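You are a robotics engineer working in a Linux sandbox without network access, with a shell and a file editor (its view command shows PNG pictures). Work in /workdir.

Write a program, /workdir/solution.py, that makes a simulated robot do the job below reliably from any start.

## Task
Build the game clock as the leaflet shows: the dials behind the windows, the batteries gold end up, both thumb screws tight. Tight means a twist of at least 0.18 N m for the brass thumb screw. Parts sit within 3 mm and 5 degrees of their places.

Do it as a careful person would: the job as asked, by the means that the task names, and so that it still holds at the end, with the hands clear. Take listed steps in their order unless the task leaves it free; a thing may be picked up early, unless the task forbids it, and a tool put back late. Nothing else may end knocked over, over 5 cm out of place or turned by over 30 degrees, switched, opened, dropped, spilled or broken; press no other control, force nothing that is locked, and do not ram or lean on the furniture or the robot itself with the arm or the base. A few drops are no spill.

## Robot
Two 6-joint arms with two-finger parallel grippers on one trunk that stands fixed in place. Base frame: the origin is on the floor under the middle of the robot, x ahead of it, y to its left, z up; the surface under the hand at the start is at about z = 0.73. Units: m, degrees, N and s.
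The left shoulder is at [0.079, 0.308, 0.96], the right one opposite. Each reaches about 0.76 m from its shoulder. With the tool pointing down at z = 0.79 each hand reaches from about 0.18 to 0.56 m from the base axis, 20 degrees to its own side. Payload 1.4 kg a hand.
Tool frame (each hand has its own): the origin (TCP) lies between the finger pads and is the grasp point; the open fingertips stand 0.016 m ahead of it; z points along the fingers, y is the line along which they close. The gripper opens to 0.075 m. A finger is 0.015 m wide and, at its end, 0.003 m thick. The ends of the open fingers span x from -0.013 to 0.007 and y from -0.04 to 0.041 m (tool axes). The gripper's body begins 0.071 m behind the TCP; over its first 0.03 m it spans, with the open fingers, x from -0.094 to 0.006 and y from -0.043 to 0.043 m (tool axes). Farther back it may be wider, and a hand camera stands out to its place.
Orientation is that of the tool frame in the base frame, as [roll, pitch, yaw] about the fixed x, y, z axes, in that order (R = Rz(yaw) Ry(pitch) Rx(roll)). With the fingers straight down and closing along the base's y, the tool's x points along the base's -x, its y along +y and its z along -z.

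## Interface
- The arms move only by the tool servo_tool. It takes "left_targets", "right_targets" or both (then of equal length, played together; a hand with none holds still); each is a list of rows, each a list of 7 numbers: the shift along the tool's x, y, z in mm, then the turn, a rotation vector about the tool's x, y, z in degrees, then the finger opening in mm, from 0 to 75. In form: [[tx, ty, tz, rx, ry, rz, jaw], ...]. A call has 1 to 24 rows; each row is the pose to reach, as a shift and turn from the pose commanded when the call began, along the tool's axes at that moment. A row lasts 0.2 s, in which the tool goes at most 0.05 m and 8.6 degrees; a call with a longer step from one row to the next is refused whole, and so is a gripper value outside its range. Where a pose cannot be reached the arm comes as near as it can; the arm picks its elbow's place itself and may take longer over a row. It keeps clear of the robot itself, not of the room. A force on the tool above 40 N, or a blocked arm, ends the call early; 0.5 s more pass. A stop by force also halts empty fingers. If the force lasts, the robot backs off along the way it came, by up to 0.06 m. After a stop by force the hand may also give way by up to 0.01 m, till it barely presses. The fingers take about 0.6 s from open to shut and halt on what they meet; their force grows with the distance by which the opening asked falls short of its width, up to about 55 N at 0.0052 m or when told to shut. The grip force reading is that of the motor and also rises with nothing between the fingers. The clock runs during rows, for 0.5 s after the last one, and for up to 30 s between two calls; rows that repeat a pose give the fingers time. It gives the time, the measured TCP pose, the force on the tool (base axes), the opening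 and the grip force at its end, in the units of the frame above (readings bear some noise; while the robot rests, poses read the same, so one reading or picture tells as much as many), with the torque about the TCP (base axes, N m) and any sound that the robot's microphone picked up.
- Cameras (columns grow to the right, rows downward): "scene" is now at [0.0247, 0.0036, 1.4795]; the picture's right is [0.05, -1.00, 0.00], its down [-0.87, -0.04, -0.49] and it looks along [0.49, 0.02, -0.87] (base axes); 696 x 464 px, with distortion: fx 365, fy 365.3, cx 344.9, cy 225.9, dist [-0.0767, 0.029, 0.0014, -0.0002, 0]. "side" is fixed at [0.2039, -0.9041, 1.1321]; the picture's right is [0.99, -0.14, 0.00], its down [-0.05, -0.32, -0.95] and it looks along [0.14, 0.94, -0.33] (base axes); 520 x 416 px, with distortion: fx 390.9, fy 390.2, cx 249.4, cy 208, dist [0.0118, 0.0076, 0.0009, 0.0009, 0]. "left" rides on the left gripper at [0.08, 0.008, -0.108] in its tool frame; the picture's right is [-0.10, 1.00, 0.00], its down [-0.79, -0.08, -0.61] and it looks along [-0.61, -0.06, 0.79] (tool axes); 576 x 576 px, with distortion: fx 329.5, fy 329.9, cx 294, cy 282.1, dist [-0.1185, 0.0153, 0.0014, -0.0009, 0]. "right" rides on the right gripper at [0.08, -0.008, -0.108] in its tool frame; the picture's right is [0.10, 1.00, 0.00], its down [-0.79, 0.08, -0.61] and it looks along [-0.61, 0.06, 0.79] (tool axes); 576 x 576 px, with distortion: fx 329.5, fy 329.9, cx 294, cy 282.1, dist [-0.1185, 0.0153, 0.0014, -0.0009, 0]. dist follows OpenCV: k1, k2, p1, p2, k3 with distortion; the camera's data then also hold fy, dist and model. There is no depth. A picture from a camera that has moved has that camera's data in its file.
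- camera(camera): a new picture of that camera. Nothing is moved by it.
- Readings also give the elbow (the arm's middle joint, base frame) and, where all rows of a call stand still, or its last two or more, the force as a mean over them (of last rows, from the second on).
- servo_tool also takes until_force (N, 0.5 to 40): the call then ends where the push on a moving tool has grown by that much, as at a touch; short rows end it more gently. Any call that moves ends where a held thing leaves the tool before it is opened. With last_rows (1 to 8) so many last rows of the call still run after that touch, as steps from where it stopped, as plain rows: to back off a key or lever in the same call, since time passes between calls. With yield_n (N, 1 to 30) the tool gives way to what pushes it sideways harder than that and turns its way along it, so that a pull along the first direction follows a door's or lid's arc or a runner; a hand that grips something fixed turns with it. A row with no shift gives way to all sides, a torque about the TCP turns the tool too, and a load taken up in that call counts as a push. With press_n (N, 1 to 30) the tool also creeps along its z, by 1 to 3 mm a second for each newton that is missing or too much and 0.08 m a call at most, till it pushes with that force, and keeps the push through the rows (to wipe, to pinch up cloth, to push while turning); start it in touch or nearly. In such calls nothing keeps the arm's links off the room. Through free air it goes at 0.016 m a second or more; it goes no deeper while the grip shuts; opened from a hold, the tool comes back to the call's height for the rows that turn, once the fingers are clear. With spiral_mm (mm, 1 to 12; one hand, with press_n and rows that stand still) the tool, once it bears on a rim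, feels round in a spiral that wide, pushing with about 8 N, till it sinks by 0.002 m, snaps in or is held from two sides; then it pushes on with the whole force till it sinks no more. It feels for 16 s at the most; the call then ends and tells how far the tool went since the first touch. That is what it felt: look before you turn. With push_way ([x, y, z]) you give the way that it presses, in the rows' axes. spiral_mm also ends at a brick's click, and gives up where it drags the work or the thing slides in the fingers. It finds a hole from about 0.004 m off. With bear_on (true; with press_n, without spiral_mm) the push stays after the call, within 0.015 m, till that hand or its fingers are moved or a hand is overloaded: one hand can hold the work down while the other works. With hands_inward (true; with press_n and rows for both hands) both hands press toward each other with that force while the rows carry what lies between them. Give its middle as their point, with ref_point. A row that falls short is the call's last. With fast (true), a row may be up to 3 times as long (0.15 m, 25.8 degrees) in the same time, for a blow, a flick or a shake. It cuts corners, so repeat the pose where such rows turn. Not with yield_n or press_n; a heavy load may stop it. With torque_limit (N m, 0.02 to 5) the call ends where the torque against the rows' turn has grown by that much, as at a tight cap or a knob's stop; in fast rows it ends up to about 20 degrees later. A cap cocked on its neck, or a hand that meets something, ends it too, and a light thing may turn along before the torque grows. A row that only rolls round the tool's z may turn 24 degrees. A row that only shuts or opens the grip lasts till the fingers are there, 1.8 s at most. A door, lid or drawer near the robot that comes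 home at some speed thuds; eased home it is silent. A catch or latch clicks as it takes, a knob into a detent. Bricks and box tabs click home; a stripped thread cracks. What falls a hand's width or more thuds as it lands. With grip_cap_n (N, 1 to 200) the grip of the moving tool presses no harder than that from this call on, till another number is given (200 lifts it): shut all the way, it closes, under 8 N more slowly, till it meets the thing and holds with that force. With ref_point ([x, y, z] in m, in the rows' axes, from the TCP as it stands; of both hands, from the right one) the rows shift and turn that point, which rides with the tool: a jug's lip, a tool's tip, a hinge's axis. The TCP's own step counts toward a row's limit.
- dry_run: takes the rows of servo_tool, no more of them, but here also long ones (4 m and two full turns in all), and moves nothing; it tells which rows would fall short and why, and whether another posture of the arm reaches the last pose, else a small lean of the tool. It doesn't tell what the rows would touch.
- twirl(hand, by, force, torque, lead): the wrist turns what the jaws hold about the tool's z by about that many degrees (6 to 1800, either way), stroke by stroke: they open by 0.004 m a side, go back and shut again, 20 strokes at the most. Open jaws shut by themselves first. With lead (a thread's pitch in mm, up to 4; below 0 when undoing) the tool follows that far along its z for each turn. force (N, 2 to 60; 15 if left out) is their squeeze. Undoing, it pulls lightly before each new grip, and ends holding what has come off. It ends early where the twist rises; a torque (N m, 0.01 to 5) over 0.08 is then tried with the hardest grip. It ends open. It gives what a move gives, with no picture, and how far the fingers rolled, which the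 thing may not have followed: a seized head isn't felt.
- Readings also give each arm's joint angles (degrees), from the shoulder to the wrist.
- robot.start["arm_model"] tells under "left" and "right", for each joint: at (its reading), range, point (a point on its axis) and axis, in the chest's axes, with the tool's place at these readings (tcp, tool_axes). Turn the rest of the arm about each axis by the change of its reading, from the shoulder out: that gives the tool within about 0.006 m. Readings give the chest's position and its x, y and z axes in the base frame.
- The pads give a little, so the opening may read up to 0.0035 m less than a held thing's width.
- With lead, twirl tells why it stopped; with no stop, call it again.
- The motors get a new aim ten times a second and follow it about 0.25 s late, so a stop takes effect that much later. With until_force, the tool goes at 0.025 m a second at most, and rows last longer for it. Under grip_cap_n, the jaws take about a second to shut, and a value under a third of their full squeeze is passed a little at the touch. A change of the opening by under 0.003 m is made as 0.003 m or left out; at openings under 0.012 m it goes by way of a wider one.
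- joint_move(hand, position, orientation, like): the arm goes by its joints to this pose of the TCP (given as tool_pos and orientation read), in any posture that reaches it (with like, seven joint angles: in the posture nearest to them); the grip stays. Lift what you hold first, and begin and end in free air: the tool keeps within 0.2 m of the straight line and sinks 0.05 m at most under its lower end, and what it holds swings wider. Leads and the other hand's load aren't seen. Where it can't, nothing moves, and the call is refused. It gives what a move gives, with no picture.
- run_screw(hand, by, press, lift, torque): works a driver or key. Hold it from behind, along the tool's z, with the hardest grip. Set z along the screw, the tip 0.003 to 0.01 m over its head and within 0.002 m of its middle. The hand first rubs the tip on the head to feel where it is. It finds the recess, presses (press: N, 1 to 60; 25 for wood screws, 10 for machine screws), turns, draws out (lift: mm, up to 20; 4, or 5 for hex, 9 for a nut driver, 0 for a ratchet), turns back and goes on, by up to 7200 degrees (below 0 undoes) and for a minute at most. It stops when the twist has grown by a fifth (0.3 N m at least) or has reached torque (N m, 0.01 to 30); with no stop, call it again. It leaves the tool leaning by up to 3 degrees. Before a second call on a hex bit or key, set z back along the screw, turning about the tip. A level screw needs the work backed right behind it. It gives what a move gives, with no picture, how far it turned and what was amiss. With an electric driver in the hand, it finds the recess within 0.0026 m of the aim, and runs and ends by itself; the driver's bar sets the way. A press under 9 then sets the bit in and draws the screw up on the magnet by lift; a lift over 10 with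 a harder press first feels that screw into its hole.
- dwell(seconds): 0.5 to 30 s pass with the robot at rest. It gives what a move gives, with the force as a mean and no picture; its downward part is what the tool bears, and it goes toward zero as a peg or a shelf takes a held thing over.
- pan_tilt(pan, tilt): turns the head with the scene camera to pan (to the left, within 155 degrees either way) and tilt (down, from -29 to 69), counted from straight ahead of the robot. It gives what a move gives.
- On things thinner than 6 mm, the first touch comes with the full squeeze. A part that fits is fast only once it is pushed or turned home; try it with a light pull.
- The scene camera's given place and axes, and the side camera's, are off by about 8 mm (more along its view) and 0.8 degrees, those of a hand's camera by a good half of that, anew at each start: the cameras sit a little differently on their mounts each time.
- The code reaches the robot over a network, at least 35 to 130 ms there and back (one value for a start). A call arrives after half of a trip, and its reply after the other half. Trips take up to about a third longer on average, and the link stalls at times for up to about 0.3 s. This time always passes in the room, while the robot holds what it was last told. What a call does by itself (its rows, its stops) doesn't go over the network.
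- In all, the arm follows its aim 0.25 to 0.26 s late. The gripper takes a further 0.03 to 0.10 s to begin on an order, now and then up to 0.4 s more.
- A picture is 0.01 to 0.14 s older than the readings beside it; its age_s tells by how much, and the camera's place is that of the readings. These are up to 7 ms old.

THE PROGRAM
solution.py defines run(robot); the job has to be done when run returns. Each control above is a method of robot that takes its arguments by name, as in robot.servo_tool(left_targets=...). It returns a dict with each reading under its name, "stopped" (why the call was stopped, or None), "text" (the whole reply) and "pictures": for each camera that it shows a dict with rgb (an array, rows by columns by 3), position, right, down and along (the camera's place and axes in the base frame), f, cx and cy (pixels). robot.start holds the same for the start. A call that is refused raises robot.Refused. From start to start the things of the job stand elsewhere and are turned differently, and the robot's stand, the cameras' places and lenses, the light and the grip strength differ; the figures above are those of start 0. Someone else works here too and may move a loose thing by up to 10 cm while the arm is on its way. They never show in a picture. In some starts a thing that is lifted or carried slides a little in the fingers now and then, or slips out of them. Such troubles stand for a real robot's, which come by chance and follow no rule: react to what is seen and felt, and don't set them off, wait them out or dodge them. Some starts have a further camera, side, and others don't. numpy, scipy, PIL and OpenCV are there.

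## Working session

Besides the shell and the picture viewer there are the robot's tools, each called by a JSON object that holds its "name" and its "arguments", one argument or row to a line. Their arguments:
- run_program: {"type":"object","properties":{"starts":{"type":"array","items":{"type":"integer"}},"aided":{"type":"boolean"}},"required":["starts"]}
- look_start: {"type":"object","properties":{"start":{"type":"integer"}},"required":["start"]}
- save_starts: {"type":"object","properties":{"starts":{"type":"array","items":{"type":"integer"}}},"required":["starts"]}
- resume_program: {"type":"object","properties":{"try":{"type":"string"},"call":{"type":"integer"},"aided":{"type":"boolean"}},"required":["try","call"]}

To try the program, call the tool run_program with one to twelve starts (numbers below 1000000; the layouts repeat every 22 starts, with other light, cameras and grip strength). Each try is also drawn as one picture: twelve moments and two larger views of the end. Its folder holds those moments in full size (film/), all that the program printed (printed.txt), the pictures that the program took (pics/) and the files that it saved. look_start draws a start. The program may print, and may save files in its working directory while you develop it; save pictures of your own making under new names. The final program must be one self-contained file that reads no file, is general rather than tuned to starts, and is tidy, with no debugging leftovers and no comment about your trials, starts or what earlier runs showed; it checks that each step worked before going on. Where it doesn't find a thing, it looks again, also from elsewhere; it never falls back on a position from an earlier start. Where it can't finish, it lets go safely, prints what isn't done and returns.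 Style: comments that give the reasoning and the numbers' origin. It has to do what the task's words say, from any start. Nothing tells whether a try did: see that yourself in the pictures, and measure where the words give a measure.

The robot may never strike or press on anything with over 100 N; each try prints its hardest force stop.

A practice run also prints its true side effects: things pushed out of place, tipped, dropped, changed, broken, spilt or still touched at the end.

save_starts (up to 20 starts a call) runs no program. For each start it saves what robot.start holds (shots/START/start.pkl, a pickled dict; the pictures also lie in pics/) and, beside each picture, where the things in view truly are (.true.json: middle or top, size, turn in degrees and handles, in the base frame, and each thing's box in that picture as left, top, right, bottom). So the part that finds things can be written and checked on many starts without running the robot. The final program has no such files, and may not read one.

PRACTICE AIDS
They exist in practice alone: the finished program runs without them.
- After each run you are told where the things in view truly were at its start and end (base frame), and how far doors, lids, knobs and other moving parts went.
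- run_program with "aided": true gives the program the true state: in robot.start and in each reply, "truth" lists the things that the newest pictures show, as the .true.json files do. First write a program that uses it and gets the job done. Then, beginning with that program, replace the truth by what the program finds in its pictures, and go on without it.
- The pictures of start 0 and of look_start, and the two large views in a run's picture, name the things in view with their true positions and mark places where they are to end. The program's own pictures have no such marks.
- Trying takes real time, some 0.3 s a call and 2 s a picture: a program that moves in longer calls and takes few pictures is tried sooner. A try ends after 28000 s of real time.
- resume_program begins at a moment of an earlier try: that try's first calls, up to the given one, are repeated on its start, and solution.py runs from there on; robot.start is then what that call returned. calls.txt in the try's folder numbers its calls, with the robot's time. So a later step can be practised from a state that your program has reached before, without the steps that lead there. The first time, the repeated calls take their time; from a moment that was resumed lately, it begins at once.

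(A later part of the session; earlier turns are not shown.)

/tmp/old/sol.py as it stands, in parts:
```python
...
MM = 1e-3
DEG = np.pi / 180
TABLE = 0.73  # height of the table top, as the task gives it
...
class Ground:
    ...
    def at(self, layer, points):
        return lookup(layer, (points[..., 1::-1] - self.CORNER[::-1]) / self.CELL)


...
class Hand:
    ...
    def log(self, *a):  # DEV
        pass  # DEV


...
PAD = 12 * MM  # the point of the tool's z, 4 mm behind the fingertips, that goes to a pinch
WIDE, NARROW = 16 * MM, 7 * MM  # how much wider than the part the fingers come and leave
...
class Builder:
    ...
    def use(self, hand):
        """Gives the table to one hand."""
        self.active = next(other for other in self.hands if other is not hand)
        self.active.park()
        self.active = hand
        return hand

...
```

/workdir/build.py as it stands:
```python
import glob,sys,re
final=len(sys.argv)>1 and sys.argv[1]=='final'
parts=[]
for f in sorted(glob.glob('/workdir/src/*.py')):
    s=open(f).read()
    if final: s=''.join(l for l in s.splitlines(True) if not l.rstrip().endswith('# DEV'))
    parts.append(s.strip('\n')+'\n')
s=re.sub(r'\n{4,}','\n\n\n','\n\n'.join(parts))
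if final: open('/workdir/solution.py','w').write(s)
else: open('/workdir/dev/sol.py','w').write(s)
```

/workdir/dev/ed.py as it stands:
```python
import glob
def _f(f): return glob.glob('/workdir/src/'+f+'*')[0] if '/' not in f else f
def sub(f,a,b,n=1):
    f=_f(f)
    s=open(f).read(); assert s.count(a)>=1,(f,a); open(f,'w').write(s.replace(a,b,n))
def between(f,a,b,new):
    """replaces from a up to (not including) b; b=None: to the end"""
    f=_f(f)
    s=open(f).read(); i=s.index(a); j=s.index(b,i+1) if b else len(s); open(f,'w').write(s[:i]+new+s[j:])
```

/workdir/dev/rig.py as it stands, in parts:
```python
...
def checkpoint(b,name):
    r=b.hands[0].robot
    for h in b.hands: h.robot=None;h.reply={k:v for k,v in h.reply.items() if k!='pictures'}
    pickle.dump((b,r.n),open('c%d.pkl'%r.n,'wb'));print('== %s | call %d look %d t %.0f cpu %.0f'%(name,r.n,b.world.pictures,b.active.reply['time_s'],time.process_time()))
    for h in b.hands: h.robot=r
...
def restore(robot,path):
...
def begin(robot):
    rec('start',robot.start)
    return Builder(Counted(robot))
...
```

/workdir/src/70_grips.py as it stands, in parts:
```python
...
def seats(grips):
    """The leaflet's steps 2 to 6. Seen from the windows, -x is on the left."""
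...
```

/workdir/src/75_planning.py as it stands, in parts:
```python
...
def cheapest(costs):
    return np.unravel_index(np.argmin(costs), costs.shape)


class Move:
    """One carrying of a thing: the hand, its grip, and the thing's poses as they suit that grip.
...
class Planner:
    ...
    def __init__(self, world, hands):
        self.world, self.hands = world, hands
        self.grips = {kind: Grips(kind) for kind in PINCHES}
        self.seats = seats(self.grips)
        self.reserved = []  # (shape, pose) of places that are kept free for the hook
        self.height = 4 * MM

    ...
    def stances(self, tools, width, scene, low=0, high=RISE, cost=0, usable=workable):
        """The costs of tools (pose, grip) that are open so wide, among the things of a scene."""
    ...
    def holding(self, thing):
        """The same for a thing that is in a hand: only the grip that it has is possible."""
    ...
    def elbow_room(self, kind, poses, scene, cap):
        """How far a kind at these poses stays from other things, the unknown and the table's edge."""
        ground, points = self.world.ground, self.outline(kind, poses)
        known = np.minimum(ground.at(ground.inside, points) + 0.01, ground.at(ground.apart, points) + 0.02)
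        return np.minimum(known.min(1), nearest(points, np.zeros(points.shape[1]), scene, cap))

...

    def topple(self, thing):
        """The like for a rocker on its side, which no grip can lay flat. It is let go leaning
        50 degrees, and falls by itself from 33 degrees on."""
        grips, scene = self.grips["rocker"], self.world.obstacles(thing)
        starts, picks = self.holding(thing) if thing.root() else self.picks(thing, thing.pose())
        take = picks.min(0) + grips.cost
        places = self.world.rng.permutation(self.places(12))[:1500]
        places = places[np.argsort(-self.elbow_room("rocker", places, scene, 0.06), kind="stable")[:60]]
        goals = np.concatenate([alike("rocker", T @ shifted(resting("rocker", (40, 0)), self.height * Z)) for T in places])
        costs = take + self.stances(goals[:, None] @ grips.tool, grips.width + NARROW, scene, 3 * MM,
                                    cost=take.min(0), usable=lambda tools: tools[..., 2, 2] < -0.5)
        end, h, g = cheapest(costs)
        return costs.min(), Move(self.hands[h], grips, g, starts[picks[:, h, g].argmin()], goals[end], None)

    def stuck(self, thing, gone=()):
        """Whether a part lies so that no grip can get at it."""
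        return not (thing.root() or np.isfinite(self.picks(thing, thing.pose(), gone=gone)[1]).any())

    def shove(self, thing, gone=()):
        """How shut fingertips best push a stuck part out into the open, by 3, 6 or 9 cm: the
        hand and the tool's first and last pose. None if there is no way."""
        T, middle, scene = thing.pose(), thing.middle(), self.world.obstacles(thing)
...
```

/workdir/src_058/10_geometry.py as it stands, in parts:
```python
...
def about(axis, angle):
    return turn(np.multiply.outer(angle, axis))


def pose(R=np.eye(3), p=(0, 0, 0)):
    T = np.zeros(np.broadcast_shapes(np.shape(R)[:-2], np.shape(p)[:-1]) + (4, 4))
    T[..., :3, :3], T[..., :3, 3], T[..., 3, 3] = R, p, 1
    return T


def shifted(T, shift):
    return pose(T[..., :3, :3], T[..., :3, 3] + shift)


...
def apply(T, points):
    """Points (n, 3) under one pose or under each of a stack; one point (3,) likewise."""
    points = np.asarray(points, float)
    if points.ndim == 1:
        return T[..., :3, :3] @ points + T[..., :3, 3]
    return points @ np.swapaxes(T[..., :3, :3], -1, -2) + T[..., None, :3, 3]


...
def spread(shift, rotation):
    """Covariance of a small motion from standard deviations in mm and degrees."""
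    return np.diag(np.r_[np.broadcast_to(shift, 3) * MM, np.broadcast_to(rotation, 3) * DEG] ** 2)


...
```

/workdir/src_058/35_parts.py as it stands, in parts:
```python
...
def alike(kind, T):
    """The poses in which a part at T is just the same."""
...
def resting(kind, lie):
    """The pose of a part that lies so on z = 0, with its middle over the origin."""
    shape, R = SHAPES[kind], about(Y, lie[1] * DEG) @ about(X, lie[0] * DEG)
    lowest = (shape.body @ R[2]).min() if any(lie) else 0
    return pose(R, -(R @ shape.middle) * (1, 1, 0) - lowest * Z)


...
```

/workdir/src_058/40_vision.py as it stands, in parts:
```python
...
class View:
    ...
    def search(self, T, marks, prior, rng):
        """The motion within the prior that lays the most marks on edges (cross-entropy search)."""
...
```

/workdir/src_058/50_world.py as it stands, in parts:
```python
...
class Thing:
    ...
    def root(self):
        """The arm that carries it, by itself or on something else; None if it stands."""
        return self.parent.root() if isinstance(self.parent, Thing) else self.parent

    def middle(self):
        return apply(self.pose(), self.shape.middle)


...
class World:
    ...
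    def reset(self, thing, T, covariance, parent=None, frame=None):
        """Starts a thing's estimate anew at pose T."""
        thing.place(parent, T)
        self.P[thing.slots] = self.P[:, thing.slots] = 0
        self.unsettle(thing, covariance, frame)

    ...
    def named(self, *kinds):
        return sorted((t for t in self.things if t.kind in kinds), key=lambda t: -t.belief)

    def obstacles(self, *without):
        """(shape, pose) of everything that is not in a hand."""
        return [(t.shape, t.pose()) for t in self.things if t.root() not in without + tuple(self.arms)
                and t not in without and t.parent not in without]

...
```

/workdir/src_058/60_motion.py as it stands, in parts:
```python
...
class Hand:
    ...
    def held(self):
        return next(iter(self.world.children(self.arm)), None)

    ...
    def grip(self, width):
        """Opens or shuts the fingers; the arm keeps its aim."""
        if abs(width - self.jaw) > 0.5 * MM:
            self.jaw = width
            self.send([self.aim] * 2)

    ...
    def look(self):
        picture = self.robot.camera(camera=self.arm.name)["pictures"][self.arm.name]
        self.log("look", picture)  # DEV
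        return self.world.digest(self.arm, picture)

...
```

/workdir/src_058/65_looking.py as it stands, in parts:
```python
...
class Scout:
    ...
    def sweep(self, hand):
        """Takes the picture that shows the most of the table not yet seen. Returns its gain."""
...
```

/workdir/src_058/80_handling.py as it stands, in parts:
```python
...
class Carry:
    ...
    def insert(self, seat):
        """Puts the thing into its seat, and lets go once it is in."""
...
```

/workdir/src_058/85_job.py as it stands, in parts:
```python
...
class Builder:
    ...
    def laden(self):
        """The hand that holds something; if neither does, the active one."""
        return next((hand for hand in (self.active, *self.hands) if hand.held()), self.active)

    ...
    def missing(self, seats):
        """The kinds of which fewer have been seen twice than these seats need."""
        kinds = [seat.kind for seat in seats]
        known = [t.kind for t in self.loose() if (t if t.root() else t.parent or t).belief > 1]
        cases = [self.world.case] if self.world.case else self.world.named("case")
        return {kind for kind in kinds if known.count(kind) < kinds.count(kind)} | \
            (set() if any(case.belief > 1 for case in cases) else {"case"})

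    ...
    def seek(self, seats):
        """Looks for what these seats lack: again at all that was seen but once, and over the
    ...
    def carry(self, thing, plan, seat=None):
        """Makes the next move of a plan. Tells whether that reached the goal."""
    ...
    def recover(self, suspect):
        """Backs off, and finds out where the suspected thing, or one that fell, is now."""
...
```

```bash
cd /workdir/dev; cp ../src_058/70* ../src/; python - <<'E'
from ed import *
between('75','    def topple(self, thing):','    def stuck(','''    def topple(self, thing):
        """The like for a rocker on its side, which no grip can lay flat. It is let go face down,
        slanting, with its far end on the table. If no grip allows that, it is let go leaning 50
        degrees sideways; from there the lower finger rolls it back as often as not."""
        grips, ground, scene = self.grips["rocker"], self.world.ground, self.world.obstacles(thing)
        starts, picks = self.holding(thing) if thing.root() else self.picks(thing, thing.pose())
        take = picks.min(0) + grips.cost
        # Farther out, it could not be taken up again at every bearing.
        places = self.world.rng.permutation(self.places(12))
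        places = places[ground.at(ground.reach, places[:, :3, 3]) < 0.45][:1500]
        places = places[np.argsort(-self.elbow_room("rocker", places, scene, 0.05), kind="stable")[:60]]
        for lie in ((0, self.slant), (40, 0)):
            goals = np.concatenate([alike("rocker", T @ shifted(resting("rocker", lie), 3 * MM * Z)) for T in places])
            costs = take + self.stances(goals[:, None] @ grips.tool, grips.width + NARROW, scene, 3 * MM,
                                        cost=take.min(0), usable=lambda tools: tools[..., 2, 2] < -0.3)
            if np.isfinite(costs.min()):
                break
        end, h, g = cheapest(costs)
        return costs.min(), Move(self.hands[h], grips, g, starts[picks[:, h, g].argmin()], goals[end], None)

''')
sub('75','self.height = 4 * MM','self.slant = 40')
E
cd ..; python build.py; cd dev; cat > t13.py <<'E'
import os; os.environ['OMP_NUM_THREADS']='1'; os.environ['OPENBLAS_NUM_THREADS']='1'
from rig import *
import re
def show(b):
    t=b.world.named('rocker')[0];T=t.pose();print(np.round(t.middle(),3),np.round(T[:3,0],2),np.round(T[2,:3],2))
    for s in (25,35,45):
        b.planner.slant=s;t0=time.time()
        c,m=b.planner.topple(t)
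        print('  ',s,'cost %.1f'%c,m.hand.arm.name,'pinch',np.round(apply(m.tool,PAD*Z)*1000),'pick z',np.round((m.start@m.tool)[:3,2],2),'put z',np.round((m.goal@m.tool)[:3,2],2),'goal',np.round(m.goal[2,:3],2),np.round((m.goal@m.tool)[:3,3],3),'t %.1f'%(time.time()-t0))
for run in ('057_start231','053_start209'):
    L=[l for l in open(f'../runs/{run}/log.txt') if l.startswith('== the rocker')]
    for l in L[:-1]:
        n=re.search(r'call (\d+)',l).group(1);print(run,n)
        b=restore(None,f'../runs/{run}/c{n}.pkl');show(b)
t=b.world.named('rocker')[0]
for yaw in (0,45,90,135):
    b.world.reset(t,pose(about(Z,yaw*DEG),(0.42,0.60,TABLE))@resting('rocker',(90,0)),spread(1,1));show(b)
E
python t13.py
```

```text
057_start231 257
[0.35 0.28 0.74] [-0.9  -0.43 -0.04] [-0.04  1.    0.09]
   25 cost 4.0 left pinch [18.  0.  4.] pick z [ 0.   0.1 -1. ] put z [ 0.66 -0.38 -0.64] goal [0.   0.64 0.77] [ 0.48 -0.14  0.75] t 2.0
   35 cost 4.0 left pinch [18.  0.  4.] pick z [ 0.   0.1 -1. ] put z [ 0.66 -0.38 -0.64] goal [0.   0.64 0.77] [ 0.46 -0.2   0.75] t 2.1
   45 cost 5.1 left pinch [-17.   2.   4.] pick z [-0.45 -0.13 -0.88] put z [ 0.35 -0.87 -0.35] goal [ 0.71 -0.   -0.71] [ 0.43 -0.27  0.77] t 0.5
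053_start209 312
[0.35 0.28 0.74] [-0.9  -0.43 -0.04] [-0.04  0.99  0.14]
   25 cost 4.6 left pinch [-18.   0.   4.] pick z [-0.02  0.14 -0.99] put z [-0.   -0.77 -0.64] goal [0.   0.64 0.77] [ 0.36 -0.27  0.75] t 1.8
   35 cost 4.6 left pinch [-18.   0.   4.] pick z [-0.02  0.14 -0.99] put z [ 0.66 -0.38 -0.64] goal [ 0.   -0.64  0.77] [ 0.44 -0.22  0.75] t 1.8
   45 cost 4.5 left pinch [-18.   0.   4.] pick z [-0.18  0.06 -0.98] put z [ 0.23 -0.74 -0.63] goal [0.   0.64 0.77] [ 0.4  -0.28  0.75] t 1.9
053_start209 334
[0.43 0.65 0.74] [-0.79  0.61 -0.  ] [-0.  1.  0.]
   25 cost 3.8 left pinch [18.  0.  4.] pick z [ 0.14 -0.11 -0.98] put z [ 0.75 -0.17 -0.63] goal [ 0.   -0.64 -0.77] [ 0.45 -0.18  0.75] t 5.6
   35 cost 3.8 left pinch [18.  0.  4.] pick z [ 0.14 -0.11 -0.98] put z [ 0.17 -0.75 -0.63] goal [ 0.   -0.64  0.77] [ 0.36 -0.29  0.75] t 4.9
   45 cost 3.8 left pinch [18.  0.  4.] pick z [ 0.14 -0.11 -0.98] put z [ 0.57 -0.53 -0.63] goal [ 0.   -0.64 -0.77] [ 0.44 -0.26  0.75] t 3.2
[0.42 0.6  0.74] [1. 0. 0.] [0. 1. 0.]
   25 cost 5.8 left pinch [38. -2.  4.] pick z [ 0.77 -0.   -0.64] put z [ 0.64 -0.69 -0.32] goal [ 0.42  0.   -0.91] [ 0.45 -0.3   0.78] t 0.6
   35 cost 4.9 left pinch [20.  2.  4.] pick z [ 0.77 -0.   -0.64] put z [ 0.64 -0.63 -0.44] goal [0.57 0.   0.82] [ 0.35 -0.3   0.79] t 1.1
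   45 cost 4.5 left pinch [20.  2.  4.] pick z [ 0.64 -0.   -0.77] put z [ 0.77 -0.45 -0.45] goal [0.71 0.   0.71] [ 0.37 -0.3   0.79] t 1.5
[0.42 0.6  0.74] [0.71 0.71 0.  ] [0. 1. 0.]
   25 cost 3.6 left pinch [18.  0.  4.] pick z [-0. -0. -1.] put z [-0.   -0.77 -0.64] goal [ 0.    0.64 -0.77] [ 0.36 -0.27  0.75] t 6.7
   35 cost 5.0 left pinch [20.  2.  4.] pick z [ 0.45  0.45 -0.77] put z [ 0.77 -0.53 -0.37] goal [0.57 0.   0.82] [ 0.41 -0.3   0.78] t 0.7
   45 cost 4.8 left pinch [20.  2.  4.] pick z [ 0.45  0.45 -0.77] put z [ 0.77 -0.45 -0.45] goal [0.71 0.   0.71] [ 0.43 -0.26  0.79] t 1.1
[0.42 0.6  0.74] [0. 1. 0.] [0. 1. 0.]
   25 cost 6.1 left pinch [-38.   2.   4.] pick z [ 0.    0.77 -0.64] put z [ 0.28 -0.9  -0.32] goal [-0.42  0.    0.91] [ 0.43 -0.31  0.78] t 0.6
   35 cost 5.1 left pinch [20. -2.  4.] pick z [ 0.    0.64 -0.77] put z [ 0.07 -0.93 -0.37] goal [0.57 0.   0.82] [ 0.41 -0.28  0.78] t 1.0
   45 cost 4.8 left pinch [20.  2.  4.] pick z [ 0.    0.64 -0.77] put z [ 0.45 -0.77 -0.45] goal [ 0.71 -0.   -0.71] [0.46 0.21 0.79] t 1.6
[0.42 0.6  0.74] [-0.71  0.71  0.  ] [0. 1. 0.]
   25 cost 3.6 left pinch [18.  0.  4.] pick z [ 0.  0. -1.] put z [-0.   -0.77 -0.64] goal [ 0.    0.64 -0.77] [ 0.36 -0.27  0.75] t 9.1
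   35 cost 8.3 left pinch [20. -2.  4.] pick z [-0.45  0.45 -0.77] put z [ 0.07 -0.93 -0.37] goal [0.57 0.   0.82] [ 0.41 -0.28  0.78] t 0.9
   45 cost 4.4 left pinch [17. -2.  4.] pick z [-0.35  0.35 -0.87] put z [ 0.57 -0.74 -0.35] goal [-0.71  0.    0.71] [ 0.41 -0.28  0.77] t 2.0
```

```bash
cd /workdir/dev; python - <<'E'
from ed import *
sub('75','for lie in ((0, self.slant), (40, 0)):','for lie in self.lies:')
sub('75','self.slant = 40','self.lies = (0, 45), (25, 35), (40, 0)')
E
cd ..; python build.py; cd dev; cat > exp_topple.py <<'E'
import os; os.environ['OMP_NUM_THREADS']='1'; os.environ['OPENBLAS_NUM_THREADS']='1'
import sys; sys.path.insert(0,'/workdir/dev')
from rig import *
@quiet
def test(robot):
    for k in range(100):
        try: os.mkdir(f'/tmp/variant{k}');break
        except FileExistsError: pass
    b=begin(robot)
    for h in b.hands: h.grip(0);h.look()
    hand=b.use(b.hands[0])
    for _ in range(5): b.scout.sweep(hand)
    seat=b.seats[3];last='start'
    for n in range(6):
        if not b.seek([seat]): print('The rocker is lost');break
        b.world.case=b.world.named('case')[0]
        t=b.world.named('rocker')[0]
        flat=abs(t.pose()[2,2])>0.5
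        print('The',n,last,'>','FLAT' if flat else 'side')
        if n==5 or flat and n==4: break
        b.planner.lies=((90,35),(90,45)) if flat else (((0,45),(25,35),(40,0)),((25,35),(40,0)))[k%3==2]
        plan=b.planner.topple(t);R=plan[1].goal[2,:3]
        last='%.0f/%.0f'%(np.arctan2(abs(R[1]),abs(R[2]))/DEG,np.arcsin(abs(R[0]))/DEG)
        try: b.carry(t,plan)
        except Trouble as e:
            print('trouble:',e);last='trouble';b.recover(getattr(e,'thing',None))
            if b.laden().held(): break
    checkpoint(b,'end')
def run(robot): test(robot)
E
cp exp_topple.py ../solution.py; rm -rf /tmp/variant*
```

```text
(no output)
```

{"name": "run_program", "arguments": {
  "starts": [253,231,187,143,121,55,33,11,77]
}}

```text
start 253: the program ran to its end; ended at 261 s after 137 calls; force stops 0; side effects: none; picture: runs/060_start253/film.png
truly, at the start (base frame, m): wooden clock case middle [0.576, 0.162, 0.782], turned -130.0 degrees; clear dial pane middle [0.622, 0.407, 0.778], turned -103.0 degrees; clock movement middle [0.377, 0.665, 0.768], turned -170.0 degrees; blue battery middle [0.52, 0.318, 0.755], turned -1.0 degrees; black clock plunger middle [0.489, 0.384, 0.75], turned -111.0 degrees; clock movement middle [0.452, -0.156, 0.768], turned 87.0 degrees; blue battery middle [0.537, -0.245, 0.755], turned -115.0 degrees; white clock plunger middle [0.422, 0.102, 0.75], turned 151.0 degrees; orange rocker bar middle [0.357, 0.279, 0.739], turned -155.0 degrees; wooden clock top middle [0.589, -0.064, 0.745], turned 132.0 degrees; brass thumb screw middle [0.479, 0.46, 0.739], turned -105.0 degrees; brass thumb screw middle [0.428, -0.075, 0.739], turned -36.0 degrees; small parts holder middle [0.36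, -0.13, 0.741], turned -90.0 degrees; small parts holder middle [0.36, 0.47, 0.741], turned -90.0 degrees; rocker rest middle [0.378, 0.313, 0.736], turned -61.0 degrees
truly, at the end (base frame, m): wooden clock case middle [0.576, 0.162, 0.782], turned -130.0 degrees; clear dial pane middle [0.622, 0.407, 0.778], turned -103.0 degrees; clock movement middle [0.377, 0.665, 0.768], turned -170.0 degrees; blue battery middle [0.52, 0.318, 0.755], turned -1.0 degrees; black clock plunger middle [0.489, 0.384, 0.75], turned -111.0 degrees; clock movement middle [0.452, -0.156, 0.768], turned 87.0 degrees; blue battery middle [0.537, -0.245, 0.755], turned -115.0 degrees; white clock plunger middle [0.422, 0.102, 0.75], turned 151.0 degrees; orange rocker bar middle [0.357, 0.173, 0.734], turned 154.0 degrees; wooden clock top middle [0.589, -0.064, 0.745], turned 132.0 degrees; brass thumb screw middle [0.479, 0.46, 0.739], turned -105.0 degrees; brass thumb screw middle [0.428, -0.075, 0.739], turned -36.0 degrees; rocker rest middle [0.378, 0.314, 0.736], turned -61.0 degrees; small parts holder middle [0.36, 0.47, 0.741], turned -90.0 degrees; pane holder middle [0.623, 0.407, 0.74], turned -103.0 degrees; small parts holder middle [0.36, -0.13, 0.741], turned -90.0 degrees
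1x The 0 start > side | 1x The 1 trouble > side | 1x The 2 trouble > side | 1x The 3 0/45 > FLAT | 1x The 4 90/45 > FLAT

start 231: the program ran to its end; ended at 173 s after 84 calls; force stops 0; side effects: gc rocker is still touched; picture: runs/060_start231/film.png
truly, at the start (base frame, m): wooden clock case middle [0.576, 0.162, 0.782], turned -130.0 degrees; clear dial pane middle [0.622, 0.407, 0.778], turned -103.0 degrees; clock movement middle [0.377, 0.665, 0.768], turned -170.0 degrees; blue battery middle [0.52, 0.318, 0.755], turned -1.0 degrees; black clock plunger middle [0.489, 0.384, 0.75], turned -111.0 degrees; clock movement middle [0.452, -0.156, 0.768], turned 87.0 degrees; blue battery middle [0.537, -0.245, 0.755], turned -115.0 degrees; white clock plunger middle [0.422, 0.102, 0.75], turned 151.0 degrees; orange rocker bar middle [0.357, 0.279, 0.739], turned -155.0 degrees; wooden clock top middle [0.589, -0.064, 0.745], turned 132.0 degrees; brass thumb screw middle [0.479, 0.46, 0.739], turned -105.0 degrees; brass thumb screw middle [0.428, -0.075, 0.739], turned -36.0 degrees; small parts holder middle [0.36, 0.47, 0.741], turned -90.0 degrees; small parts holder middle [0.36, -0.13, 0.741], turned -90.0 degrees; rocker rest middle [0.378, 0.313, 0.736], turned -61.0 degrees
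truly, at the end (base frame, m): wooden clock case middle [0.576, 0.162, 0.782], turned -130.0 degrees; clear dial pane middle [0.622, 0.407, 0.778], turned -103.0 degrees; clock movement middle [0.377, 0.665, 0.768], turned -170.0 degrees; blue battery middle [0.52, 0.318, 0.755], turned -1.0 degrees; black clock plunger middle [0.489, 0.384, 0.75], turned -111.0 degrees; clock movement middle [0.452, -0.156, 0.768], turned 87.0 degrees; blue battery middle [0.537, -0.245, 0.755], turned -115.0 degrees; white clock plunger middle [0.422, 0.102, 0.75], turned 151.0 degrees; orange rocker bar middle [0.381, -0.319, 0.864], turned 90.0 degrees; wooden clock top middle [0.589, -0.064, 0.745], turned 132.0 degrees; brass thumb screw middle [0.479, 0.46, 0.739], turned -105.0 degrees; brass thumb screw middle [0.428, -0.075, 0.739], turned -36.0 degrees; small parts holder middle [0.36, -0.13, 0.741], turned -90.0 degrees
1x The 0 start > side

start 187: the program ran to its end; ended at 303 s after 149 calls; force stops 0; side effects: none; picture: runs/060_start187/film.png
truly, at the start (base frame, m): wooden clock case middle [0.576, 0.162, 0.782], turned -130.0 degrees; clear dial pane middle [0.622, 0.407, 0.778], turned -103.0 degrees; clock movement middle [0.377, 0.665, 0.768], turned -170.0 degrees; blue battery middle [0.52, 0.318, 0.755], turned -1.0 degrees; black clock plunger middle [0.489, 0.384, 0.75], turned -111.0 degrees; clock movement middle [0.452, -0.156, 0.768], turned 87.0 degrees; blue battery middle [0.537, -0.245, 0.755], turned -115.0 degrees; white clock plunger middle [0.422, 0.102, 0.75], turned 151.0 degrees; orange rocker bar middle [0.357, 0.279, 0.739], turned -155.0 degrees; wooden clock top middle [0.589, -0.064, 0.745],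 turned 132.0 degrees; brass thumb screw middle [0.479, 0.46, 0.739], turned -105.0 degrees; brass thumb screw middle [0.428, -0.075, 0.739], turned -36.0 degrees; small parts holder middle [0.36, -0.13, 0.741], turned -90.0 degrees; small parts holder middle [0.36, 0.47, 0.741], turned -90.0 degrees; rocker rest middle [0.378, 0.313, 0.736], turned -61.0 degrees
truly, at the end (base frame, m): wooden clock case middle [0.576, 0.162, 0.782], turned -130.0 degrees; clear dial pane middle [0.622, 0.407, 0.778], turned -103.0 degrees; clock movement middle [0.377, 0.665, 0.768], turned -170.0 degrees; blue battery middle [0.52, 0.318, 0.755], turned -1.0 degrees; black clock plunger middle [0.489, 0.384, 0.75], turned -111.0 degrees; clock movement middle [0.452, -0.156, 0.768], turned 87.0 degrees; blue battery middle [0.537, -0.245, 0.755], turned -115.0 degrees; white clock plunger middle [0.422, 0.102, 0.75], turned 151.0 degrees; orange rocker bar middle [0.426, -0.321, 0.734], turned -134.0 degrees; wooden clock top middle [0.589, -0.064, 0.745], turned 132.0 degrees; brass thumb screw middle [0.479, 0.46, 0.739], turned -105.0 degrees; brass thumb screw middle [0.428, -0.075, 0.739], turned -36.0 degrees; small parts holder middle [0.36, -0.13, 0.741], turned -90.0 degrees; small parts holder middle [0.36, 0.47, 0.741], turned -90.0 degrees; rocker rest middle [0.378, 0.313, 0.736], turned -61.0 degrees
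1x The 0 start > side | 1x The 1 trouble > side | 1x The 2 trouble > side | 1x The rocker is lost

start 143: the program ran to its end; ended at 304 s after 163 calls; force stops 0; side effects: none; picture: runs/060_start143/film.png
truly, at the start (base frame, m): wooden clock case middle [0.576, 0.162, 0.782], turned -130.0 degrees; clear dial pane middle [0.622, 0.407, 0.778], turned -103.0 degrees; clock movement middle [0.377, 0.665, 0.768], turned -170.0 degrees; blue battery middle [0.52, 0.318, 0.755], turned -1.0 degrees; black clock plunger middle [0.489, 0.384, 0.75], turned -111.0 degrees; clock movement middle [0.452, -0.156, 0.768], turned 87.0 degrees; blue battery middle [0.537, -0.245, 0.755], turned -115.0 degrees; white clock plunger middle [0.422, 0.102, 0.75], turned 151.0 degrees; orange rocker bar middle [0.357, 0.279, 0.739], turned -155.0 degrees; wooden clock top middle [0.589, -0.064, 0.745], turned 132.0 degrees; brass thumb screw middle [0.479, 0.46, 0.739], turned -105.0 degrees; brass thumb screw middle [0.428, -0.075, 0.739], turned -36.0 degrees; small parts holder middle [0.36, -0.13, 0.741], turned -90.0 degrees; small parts holder middle [0.36, 0.47, 0.741], turned -90.0 degrees; rocker rest middle [0.378, 0.313, 0.736], turned -61.0 degrees
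truly, at the end (base frame, m): wooden clock case middle [0.576, 0.162, 0.782], turned -130.0 degrees; clear dial pane middle [0.622, 0.407, 0.778], turned -103.0 degrees; clock movement middle [0.377, 0.665, 0.768], turned -170.0 degrees; blue battery middle [0.52, 0.318, 0.755], turned -1.0 degrees; black clock plunger middle [0.489, 0.384, 0.75], turned -111.0 degrees; clock movement middle [0.452, -0.156, 0.768], turned 87.0 degrees; blue battery middle [0.537, -0.245, 0.755], turned -115.0 degrees; white clock plunger middle [0.422, 0.102, 0.75], turned 151.0 degrees; orange rocker bar middle [0.44, -0.335, 0.734], turned -127.0 degrees; wooden clock top middle [0.589, -0.064, 0.745], turned 132.0 degrees; brass thumb screw middle [0.479, 0.46, 0.739], turned -105.0 degrees; brass thumb screw middle [0.428, -0.075, 0.739], turned -36.0 degrees; small parts holder middle [0.36, 0.47, 0.741], turned -90.0 degrees; rocker rest middle [0.378, 0.313, 0.736], turned -61.0 degrees; pane holder middle [0.623, 0.407, 0.74], turned -103.0 degrees; small parts holder middle [0.36, -0.13, 0.741], turned -90.0 degrees
1x The 0 start > side | 1x The rocker is lost

start 121: the program ran to its end; ended at 358 s after 193 calls; force stops 0; side effects: none; picture: runs/060_start121/film.png
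truly, at the start (base frame, m): wooden clock case middle [0.576, 0.162, 0.782], turned -130.0 degrees; clear dial pane middle [0.622, 0.407, 0.778], turned -103.0 degrees; clock movement middle [0.377, 0.665, 0.768], turned -170.0 degrees; blue battery middle [0.52, 0.318, 0.755], turned -1.0 degrees; black clock plunger middle [0.489, 0.384, 0.75], turned -111.0 degrees; clock movement middle [0.452, -0.156, 0.768], turned 87.0 degrees; blue battery middle [0.537, -0.245, 0.755], turned -115.0 degrees; white clock plunger middle [0.422, 0.102, 0.75], turned 151.0 degrees; orange rocker bar middle [0.357, 0.279, 0.739], turned -155.0 degrees; wooden clock top middle [0.589, -0.064, 0.745], turned 132.0 degrees; brass thumb screw middle [0.479, 0.46, 0.739], turned -105.0 degrees; brass thumb screw middle [0.428, -0.075, 0.739], turned -36.0 degrees; small parts holder middle [0.36, 0.47, 0.741], turned -90.0 degrees; small parts holder middle [0.36, -0.13, 0.741], turned -90.0 degrees; rocker rest middle [0.378, 0.313, 0.736], turned -61.0 degrees
truly, at the end (base frame, m): wooden clock case middle [0.576, 0.162, 0.782], turned -130.0 degrees; clear dial pane middle [0.622, 0.407, 0.778], turned -103.0 degrees; clock movement middle [0.377, 0.665, 0.768], turned -170.0 degrees; blue battery middle [0.52, 0.318, 0.755], turned -1.0 degrees; black clock plunger middle [0.489, 0.384, 0.75], turned -111.0 degrees; clock movement middle [0.452, -0.156, 0.768], turned 87.0 degrees; blue battery middle [0.537, -0.245, 0.755], turned -115.0 degrees; white clock plunger middle [0.422, 0.102, 0.75], turned 151.0 degrees; orange rocker bar middle [0.391, 0.204, 0.734], turned -42.0 degrees; wooden clock top middle [0.589, -0.064, 0.745], turned 132.0 degrees; brass thumb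 screw middle [0.479, 0.46, 0.739], turned -105.0 degrees; brass thumb screw middle [0.428, -0.075, 0.739], turned -36.0 degrees; rocker rest middle [0.378, 0.313, 0.736], turned -61.0 degrees; small parts holder middle [0.36, 0.47, 0.741], turned -90.0 degrees; pane holder middle [0.623, 0.407, 0.74], turned -103.0 degrees; small parts holder middle [0.36, -0.13, 0.741], turned -90.0 degrees
1x The 0 start > side | 1x The 1 0/45 > FLAT | 1x The 2 90/45 > FLAT | 1x The 3 90/45 > FLAT | 1x The 4 90/45 > FLAT

start 55: the program ran to its end; ended at 265 s after 124 calls; force stops 0; side effects: none; picture: runs/060_start55/film.png
truly, at the start (base frame, m): wooden clock case middle [0.576, 0.162, 0.782], turned -130.0 degrees; clear dial pane middle [0.622, 0.407, 0.778], turned -103.0 degrees; clock movement middle [0.377, 0.665, 0.768], turned -170.0 degrees; blue battery middle [0.52, 0.318, 0.755], turned -1.0 degrees; black clock plunger middle [0.489, 0.384, 0.75], turned -111.0 degrees; clock movement middle [0.452, -0.156, 0.768], turned 87.0 degrees; blue battery middle [0.537, -0.245, 0.755], turned -115.0 degrees; white clock plunger middle [0.422, 0.102, 0.75], turned 151.0 degrees; orange rocker bar middle [0.357, 0.279, 0.739], turned -155.0 degrees; wooden clock top middle [0.589, -0.064, 0.745], turned 132.0 degrees; brass thumb screw middle [0.479, 0.46, 0.739], turned -105.0 degrees; brass thumb screw middle [0.428, -0.075, 0.739], turned -36.0 degrees; small parts holder middle [0.36, -0.13, 0.741], turned -90.0 degrees; small parts holder middle [0.36, 0.47, 0.741], turned -90.0 degrees; rocker rest middle [0.378, 0.313, 0.736], turned -61.0 degrees
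truly, at the end (base frame, m): wooden clock case middle [0.576, 0.162, 0.782], turned -130.0 degrees; clear dial pane middle [0.622, 0.407, 0.778], turned -103.0 degrees; clock movement middle [0.377, 0.665, 0.768], turned -170.0 degrees; blue battery middle [0.52, 0.318, 0.755], turned -1.0 degrees; black clock plunger middle [0.489, 0.384, 0.75], turned -111.0 degrees; clock movement middle [0.452, -0.156, 0.768], turned 87.0 degrees; blue battery middle [0.537, -0.245, 0.755], turned -115.0 degrees; white clock plunger middle [0.422, 0.102, 0.75], turned 151.0 degrees; orange rocker bar middle [0.319, 0.058, 0.736], turned -103.0 degrees; wooden clock top middle [0.589, -0.064, 0.745], turned 132.0 degrees; brass thumb screw middle [0.479, 0.46, 0.739], turned -105.0 degrees; brass thumb screw middle [0.428, -0.075, 0.739], turned -36.0 degrees; small parts holder middle [0.36, -0.13, 0.741], turned -90.0 degrees; rocker rest middle [0.377, 0.313, 0.736], turned -61.0 degrees; small parts holder middle [0.36, 0.47, 0.741], turned -90.0 degrees
1x The 0 start > side | 1x The 1 trouble > side | 1x The 2 25/35 > side | 1x CRASH

start 33: the program ran to its end; ended at 339 s after 176 calls; force stops 0; side effects: none; picture: runs/060_start33/film.png
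truly, at the start (base frame, m): wooden clock case middle [0.576, 0.162, 0.782], turned -130.0 degrees; clear dial pane middle [0.622, 0.407, 0.778], turned -103.0 degrees; clock movement middle [0.377, 0.665, 0.768], turned -170.0 degrees; blue battery middle [0.52, 0.318, 0.755], turned -1.0 degrees; black clock plunger middle [0.489, 0.384, 0.75], turned -111.0 degrees; clock movement middle [0.452, -0.156, 0.768], turned 87.0 degrees; blue battery middle [0.537, -0.245, 0.755], turned -115.0 degrees; white clock plunger middle [0.422, 0.102, 0.75], turned 151.0 degrees; orange rocker bar middle [0.357, 0.279, 0.739], turned -155.0 degrees; wooden clock top middle [0.589, -0.064, 0.745], turned 132.0 degrees; brass thumb screw middle [0.479, 0.46, 0.739], turned -105.0 degrees; brass thumb screw middle [0.428, -0.075, 0.739], turned -36.0 degrees; small parts holder middle [0.36, 0.47, 0.741], turned -90.0 degrees; small parts holder middle [0.36, -0.13, 0.741], turned -90.0 degrees; rocker rest middle [0.378, 0.313, 0.736], turned -61.0 degrees
truly, at the end (base frame, m): wooden clock case middle [0.576, 0.162, 0.782], turned -130.0 degrees; clear dial pane middle [0.622, 0.407, 0.778], turned -103.0 degrees; clock movement middle [0.377, 0.665, 0.768], turned -170.0 degrees; blue battery middle [0.52, 0.318, 0.755], turned -1.0 degrees; black clock plunger middle [0.489, 0.384, 0.75], turned -111.0 degrees; clock movement middle [0.452, -0.156, 0.768], turned 87.0 degrees; blue battery middle [0.537, -0.245, 0.755], turned -115.0 degrees; white clock plunger middle [0.422, 0.102, 0.75], turned 151.0 degrees; orange rocker bar middle [0.371, -0.315, 0.734], turned -131.0 degrees; wooden clock top middle [0.589, -0.064, 0.745], turned 132.0 degrees; brass thumb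 screw middle [0.479, 0.46, 0.739], turned -105.0 degrees; brass thumb screw middle [0.428, -0.075, 0.739], turned -36.0 degrees; small parts holder middle [0.36, -0.13, 0.741], turned -90.0 degrees; small parts holder middle [0.36, 0.47, 0.741], turned -90.0 degrees; rocker rest middle [0.378, 0.313, 0.736], turned -61.0 degrees
1x The 0 start > side | 1x The 1 25/35 > FLAT | 1x The 2 90/45 > FLAT | 1x The 3 90/45 > side | 1x The 4 25/35 > FLAT

start 11: the program ran to its end; ended at 198 s after 99 calls; force stops 0; side effects: none; picture: runs/060_start11/film.png
truly, at the start (base frame, m): wooden clock case middle [0.576, 0.162, 0.782], turned -130.0 degrees; clear dial pane middle [0.622, 0.407, 0.778], turned -103.0 degrees; clock movement middle [0.377, 0.665, 0.768], turned -170.0 degrees; blue battery middle [0.52, 0.318, 0.755], turned -1.0 degrees; black clock plunger middle [0.489, 0.384, 0.75], turned -111.0 degrees; clock movement middle [0.452, -0.156, 0.768], turned 87.0 degrees; blue battery middle [0.537, -0.245, 0.755], turned -115.0 degrees; white clock plunger middle [0.422, 0.102, 0.75], turned 151.0 degrees; orange rocker bar middle [0.357, 0.279, 0.739], turned -155.0 degrees; wooden clock top middle [0.589, -0.064, 0.745], turned 132.0 degrees; brass thumb screw middle [0.479, 0.46, 0.739], turned -105.0 degrees; brass thumb screw middle [0.428, -0.075, 0.739], turned -36.0 degrees; small parts holder middle [0.36, 0.47, 0.741], turned -90.0 degrees; rocker rest middle [0.378, 0.313, 0.736], turned -61.0 degrees; small parts holder middle [0.36, -0.13, 0.741], turned -90.0 degrees
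truly, at the end (base frame, m): wooden clock case middle [0.576, 0.162, 0.782], turned -130.0 degrees; clear dial pane middle [0.622, 0.407, 0.778], turned -103.0 degrees; clock movement middle [0.377, 0.665, 0.768], turned -170.0 degrees; blue battery middle [0.52, 0.318, 0.755], turned -1.0 degrees; black clock plunger middle [0.489, 0.384, 0.75], turned -111.0 degrees; clock movement middle [0.452, -0.156, 0.768], turned 87.0 degrees; blue battery middle [0.537, -0.245, 0.755], turned -115.0 degrees; white clock plunger middle [0.422, 0.102, 0.75], turned 151.0 degrees; orange rocker bar middle [0.357, 0.279, 0.739], turned -155.0 degrees; wooden clock top middle [0.589, -0.064, 0.745], turned 132.0 degrees; brass thumb screw middle [0.479, 0.46, 0.739], turned -105.0 degrees; brass thumb screw middle [0.428, -0.075, 0.739], turned -36.0 degrees; small parts holder middle [0.36, 0.47, 0.741], turned -90.0 degrees; rocker rest middle [0.378, 0.313, 0.736], turned -61.0 degrees
1x The rocker is lost

start 77: the program ran to its end; ended at 182 s after 92 calls; force stops 0; side effects: none; picture: runs/060_start77/film.png
truly, at the start (base frame, m): wooden clock case middle [0.576, 0.162, 0.782], turned -130.0 degrees; clear dial pane middle [0.622, 0.407, 0.778], turned -103.0 degrees; clock movement middle [0.377, 0.665, 0.768], turned -170.0 degrees; blue battery middle [0.52, 0.318, 0.755], turned -1.0 degrees; black clock plunger middle [0.489, 0.384, 0.75], turned -111.0 degrees; clock movement middle [0.452, -0.156, 0.768], turned 87.0 degrees; blue battery middle [0.537, -0.245, 0.755], turned -115.0 degrees; white clock plunger middle [0.422, 0.102, 0.75], turned 151.0 degrees; orange rocker bar middle [0.357, 0.279, 0.739], turned -155.0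 degrees; wooden clock top middle [0.589, -0.064, 0.745], turned 132.0 degrees; brass thumb screw middle [0.479, 0.46, 0.739], turned -105.0 degrees; brass thumb screw middle [0.428, -0.075, 0.739], turned -36.0 degrees; small parts holder middle [0.36, 0.47, 0.741], turned -90.0 degrees; rocker rest middle [0.378, 0.313, 0.736], turned -61.0 degrees; small parts holder middle [0.36, -0.13, 0.741], turned -90.0 degrees
truly, at the end (base frame, m): wooden clock case middle [0.576, 0.162, 0.782], turned -130.0 degrees; clear dial pane middle [0.622, 0.407, 0.778], turned -103.0 degrees; clock movement middle [0.377, 0.665, 0.768], turned -170.0 degrees; blue battery middle [0.52, 0.318, 0.755], turned -1.0 degrees; black clock plunger middle [0.489, 0.384, 0.75], turned -111.0 degrees; clock movement middle [0.452, -0.156, 0.768], turned 87.0 degrees; blue battery middle [0.537, -0.245, 0.755], turned -115.0 degrees; white clock plunger middle [0.422, 0.102, 0.75], turned 151.0 degrees; orange rocker bar middle [0.357, 0.279, 0.739], turned -155.0 degrees; wooden clock top middle [0.589, -0.064, 0.745], turned 132.0 degrees; brass thumb screw middle [0.479, 0.46, 0.739], turned -105.0 degrees; brass thumb screw middle [0.428, -0.075, 0.739], turned -36.0 degrees; small parts holder middle [0.36, 0.47, 0.741], turned -90.0 degrees; rocker rest middle [0.378, 0.313, 0.736], turned -61.0 degrees
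1x The rocker is lost
```

```bash
cd /workdir; for s in 253 231 187 143 55 11 77; do echo "--- $s"; grep -vE "^  (look 0|look 1|anchor)" runs/060_start$s/log.txt | cut -c1-170 | head -42; done; cd dev; python - <<'E'
from rig import *
for r in ('060_start11','060_start77','060_start187','060_start143','059_start209'):
    p=sorted(glob.glob(f'../runs/{r}/c*.pkl'))[-1];b=restore(None,p);print(r,b.missing([b.seats[3]]),[(t.kind,t.belief) for t in b.world.named('case','rocker','top','closed case','rocker rest')])
E
```

```text
--- 253
The 0 start > side
rocker right cost 4.6 None tilt 50/57 skew 0 t 95.2
trouble: the rocker lies otherwise than it seemed
The 1 trouble > side
rocker right cost 10.6 None tilt 50/57 skew 0 t 134.4
  look 2 False False [0.1, 0.1, -0.2, -0.0, -0.0, 0.0]
trouble: the rocker can't be made out from above it
The 2 trouble > side
rocker left cost 6.7 None tilt 32/69 skew 0 t 164.6
  look 2 True False [1.5, 0.5, 2.8, 4.5, -2.9, -2.6]
  miss [1.5, 1.4, -0.6, -0.5, 0.1, 0.2]
  miss [-0.3, 0.3, 0.6, -0.1, 0.0, -0.2]
  width 6.8 of 8.0, 60 N
  hold True True case True [0.2, -0.4, -0.2, -0.2, 0.1, 0.1]
  hold False True case True [-0.0, 0.0, 0.0, 0.0, -0.0, 0.0]
  down [-2.8, 1.4, 1.3, -0.0, -0.2, -0.3]
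  put False [0.0, 0.0, 0.0, 0.0, 0.0, 0.0]
The 3 0/45 > FLAT
rocker left cost 5.7 None tilt 30/69 skew 0 t 219.9
  look 2 True False [-0.1, -0.3, 0.1, -0.0, 0.0, -0.1]
  miss [1.6, -0.2, -0.7, -0.1, 0.3, -0.2]
  width 10.8 of 12.2, 60 N
  hold True False case True [0.9, -0.1, 0.0, -0.2, 0.3, 0.1]
  hold True False case True [0.2, 0.0, 0.0, 0.0, -0.2, 0.0]
  down [-2.5, 2.3, 0.9, -0.2, -0.3, 0.3]
  put False [0.0, 0.0, 0.0, 0.0, 0.0, 0.0]
The 4 90/45 > FLAT
== end | call 137 look 36 t 261 cpu 46
--- 231
The 0 start > side
rocker left cost 3.4 None tilt 33/63 skew 0 t 123.1
  look 2 True False [2.8, 0.0, 3.4, 0.4, -5.6, -0.5]
  miss [2.3, 1.3, -0.5, -0.1, 0.3, 0.1]
  miss [-2.2, -1.1, 0.1, 0.2, -0.2, 0.1]
  miss [2.8, 2.4, -0.4, -0.4, 0.4, 0.2]
  miss [-2.5, -2.3, 0.4, -0.0, -0.1, -0.1]
  width 6.6 of 8.0, 60 N
  hold True False case True [-0.6, -3.5, -0.2, 0.8, -0.3, -3.6]
  hold True False case False [0.2, 0.2, 0.2, 0.3, 0.2, 0.0]
trouble: the left arm was stopped: out of reach
== end | call 84 look 21 t 173 cpu 37
--- 187
The 0 start > side
rocker right cost 4.2 None tilt 49/55 skew 0 t 22.1
  look 2 False False [2.7, 1.7, 0.8, 0.8, -4.7, -1.4]
trouble: the rocker is not where it was
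The 1 trouble > side
rocker left cost 5.0 None tilt 29/69 skew 0 t 109.1
trouble: the rocker lies otherwise than it seemed
The 2 trouble > side
rocker left cost 3.4 None tilt 28/69 skew 0 t 128.3
  look 2 True False [-1.9, 0.1, 0.5, 1.3, -0.4, 0.7]
  miss [0.1, -0.0, -0.1, -0.2, 0.0, -0.0]
  width 7.2 of 8.0, 60 N
  hold True True case False [-0.4, 0.0, -0.1, 0.5, 0.0, -0.4]
  hold True True case False [2.4, 0.2, 0.2, 0.9, 0.2, -1.4]
  down [2.0, 1.5, 1.3, 0.1, -0.1, -0.2]
  put False [0.0, 0.0, 0.0, 0.0, 0.0, 0.0]
The rocker is lost
== end | call 149 look 38 t 303 cpu 54
--- 143
The 0 start > side
rocker left cost 4.3 None tilt 26/69 skew 0 t 121.1
  look 2 True False [-0.3, -0.4, 0.7, 0.5, 0.7, 0.2]
  miss [-0.2, 0.3, -1.8, -0.2, -0.0, -0.2]
  miss [0.9, -0.5, -1.5, 0.1, 0.2, -0.0]
  width 7.0 of 8.0, 60 N
  hold True True case False [-1.3, 0.3, -0.1, 0.5, 0.0, 0.4]
  hold True True case False [-0.1, 0.1, 0.1, 0.3, 0.1, 0.0]
  down [1.4, 1.1, 2.0, 0.1, 0.0, -0.1]
  put False [0.0, 0.0, 0.0, 0.0, 0.0, 0.0]
The rocker is lost
== end | call 163 look 41 t 304 cpu 47
--- 55
The 0 start > side
rocker right cost 3.6 None tilt 44/48 skew 0 t 113.6
trouble: the rocker lies otherwise than it seemed
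The 1 trouble > side
rocker left cost 3.5 None tilt 11/64 skew 0 t 135.3
  look 2 True False [-2.0, 0.5, 0.2, 1.5, 0.7, 0.6]
  miss [0.6, -0.4, 0.8, -0.2, 0.0, -0.0]
  width 7.0 of 8.0, 60 N
  hold True True case False [-1.3, -0.7, -0.0, -0.7, 0.2, 0.3]
  hold True True case False [0.1, -0.3, 0.0, -0.2, 0.1, 1.5]
  down [0.4, -1.3, 0.2, 0.2, 0.2, 0.2]
  put False [0.0, 0.0, 0.0, 0.0, 0.0, 0.0]
The 2 25/35 > side
rocker right cost 3.3 None tilt 0/70 skew 0 t 215.4
  look 2 True False [-0.2, -0.3, -0.0, -0.0, 0.0, 0.1]
  miss [1.7, 2.2, 0.6, -0.3, 0.5, 0.1]
  miss [-0.5, -1.3, 0.2, -0.1, 0.0, -0.1]
  width 7.0 of 8.0, 60 N
  hold True False case False [0.5, -1.3, -0.0, -0.6, -0.1, -1.7]
  hold False False case True [0.1, -0.1, 0.0, 0.0, -0.0, -0.0]
  down [0.5, -0.5, 1.3, -0.2, -0.3, 0.1]
  refused it found no way there; nothing moved
trouble: the right arm was stopped: out of reach
Traceback (most recent call last):
  File "/workdir/dev/sol.py", line 2567, in let_go
    hand.glide(away, 4 * MM, free=False)
    ~~~~~~~~~~^^^^^^^^^^^^^^^^^^^^^^^^^^
  File "/workdir/dev/sol.py", line 1709, in glide
    return self.follow(self.straight(self.arm.tool(), end, step), free)
           ~~~~~~~~~~~^^^^^^^^^^^^^^^^^^^^^^^^^^^^^^^^^^^^^^^^^^^^^^^^^
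  File "/workdir/dev/sol.py", line 1684, in follow
    self.send(list(aims) + [aims[-1]], **options)
    ~~~~~~~~~^^^^^^^^^^^^^^^^^^^^^^^^^^^^^^^^^^^^
  File "/workdir/dev/sol.py", line 1664, in send
    raise Stopped(f"the {self.arm.name} arm was stopped: {reason}")
sol.Stopped: the right arm was stopped: out of reach

During handling of the above exception, another exception occurred:

Traceback (most recent call last):
  File "solution.py", line 24, in test
    try: b.carry(t,plan)
--- 11
The rocker is lost
== end | call 99 look 26 t 198 cpu 41
--- 77
The rocker is lost
== end | call 92 look 25 t 182 cpu 39
060_start11 {'rocker'} [('rocker rest', 4), ('top', 4), ('case', 4)]
060_start77 {'rocker'} [('rocker rest', 4), ('top', 4), ('case', 4)]
060_start187 {'rocker'} [('case', 4), ('top', 4), ('rocker rest', 4)]
060_start143 {'rocker'} [('rocker rest', 4), ('case', 4), ('top', 4), ('rocker', 1)]
059_start209 {'rocker'} [('rocker rest', 4), ('top', 4), ('case', 4)]
```

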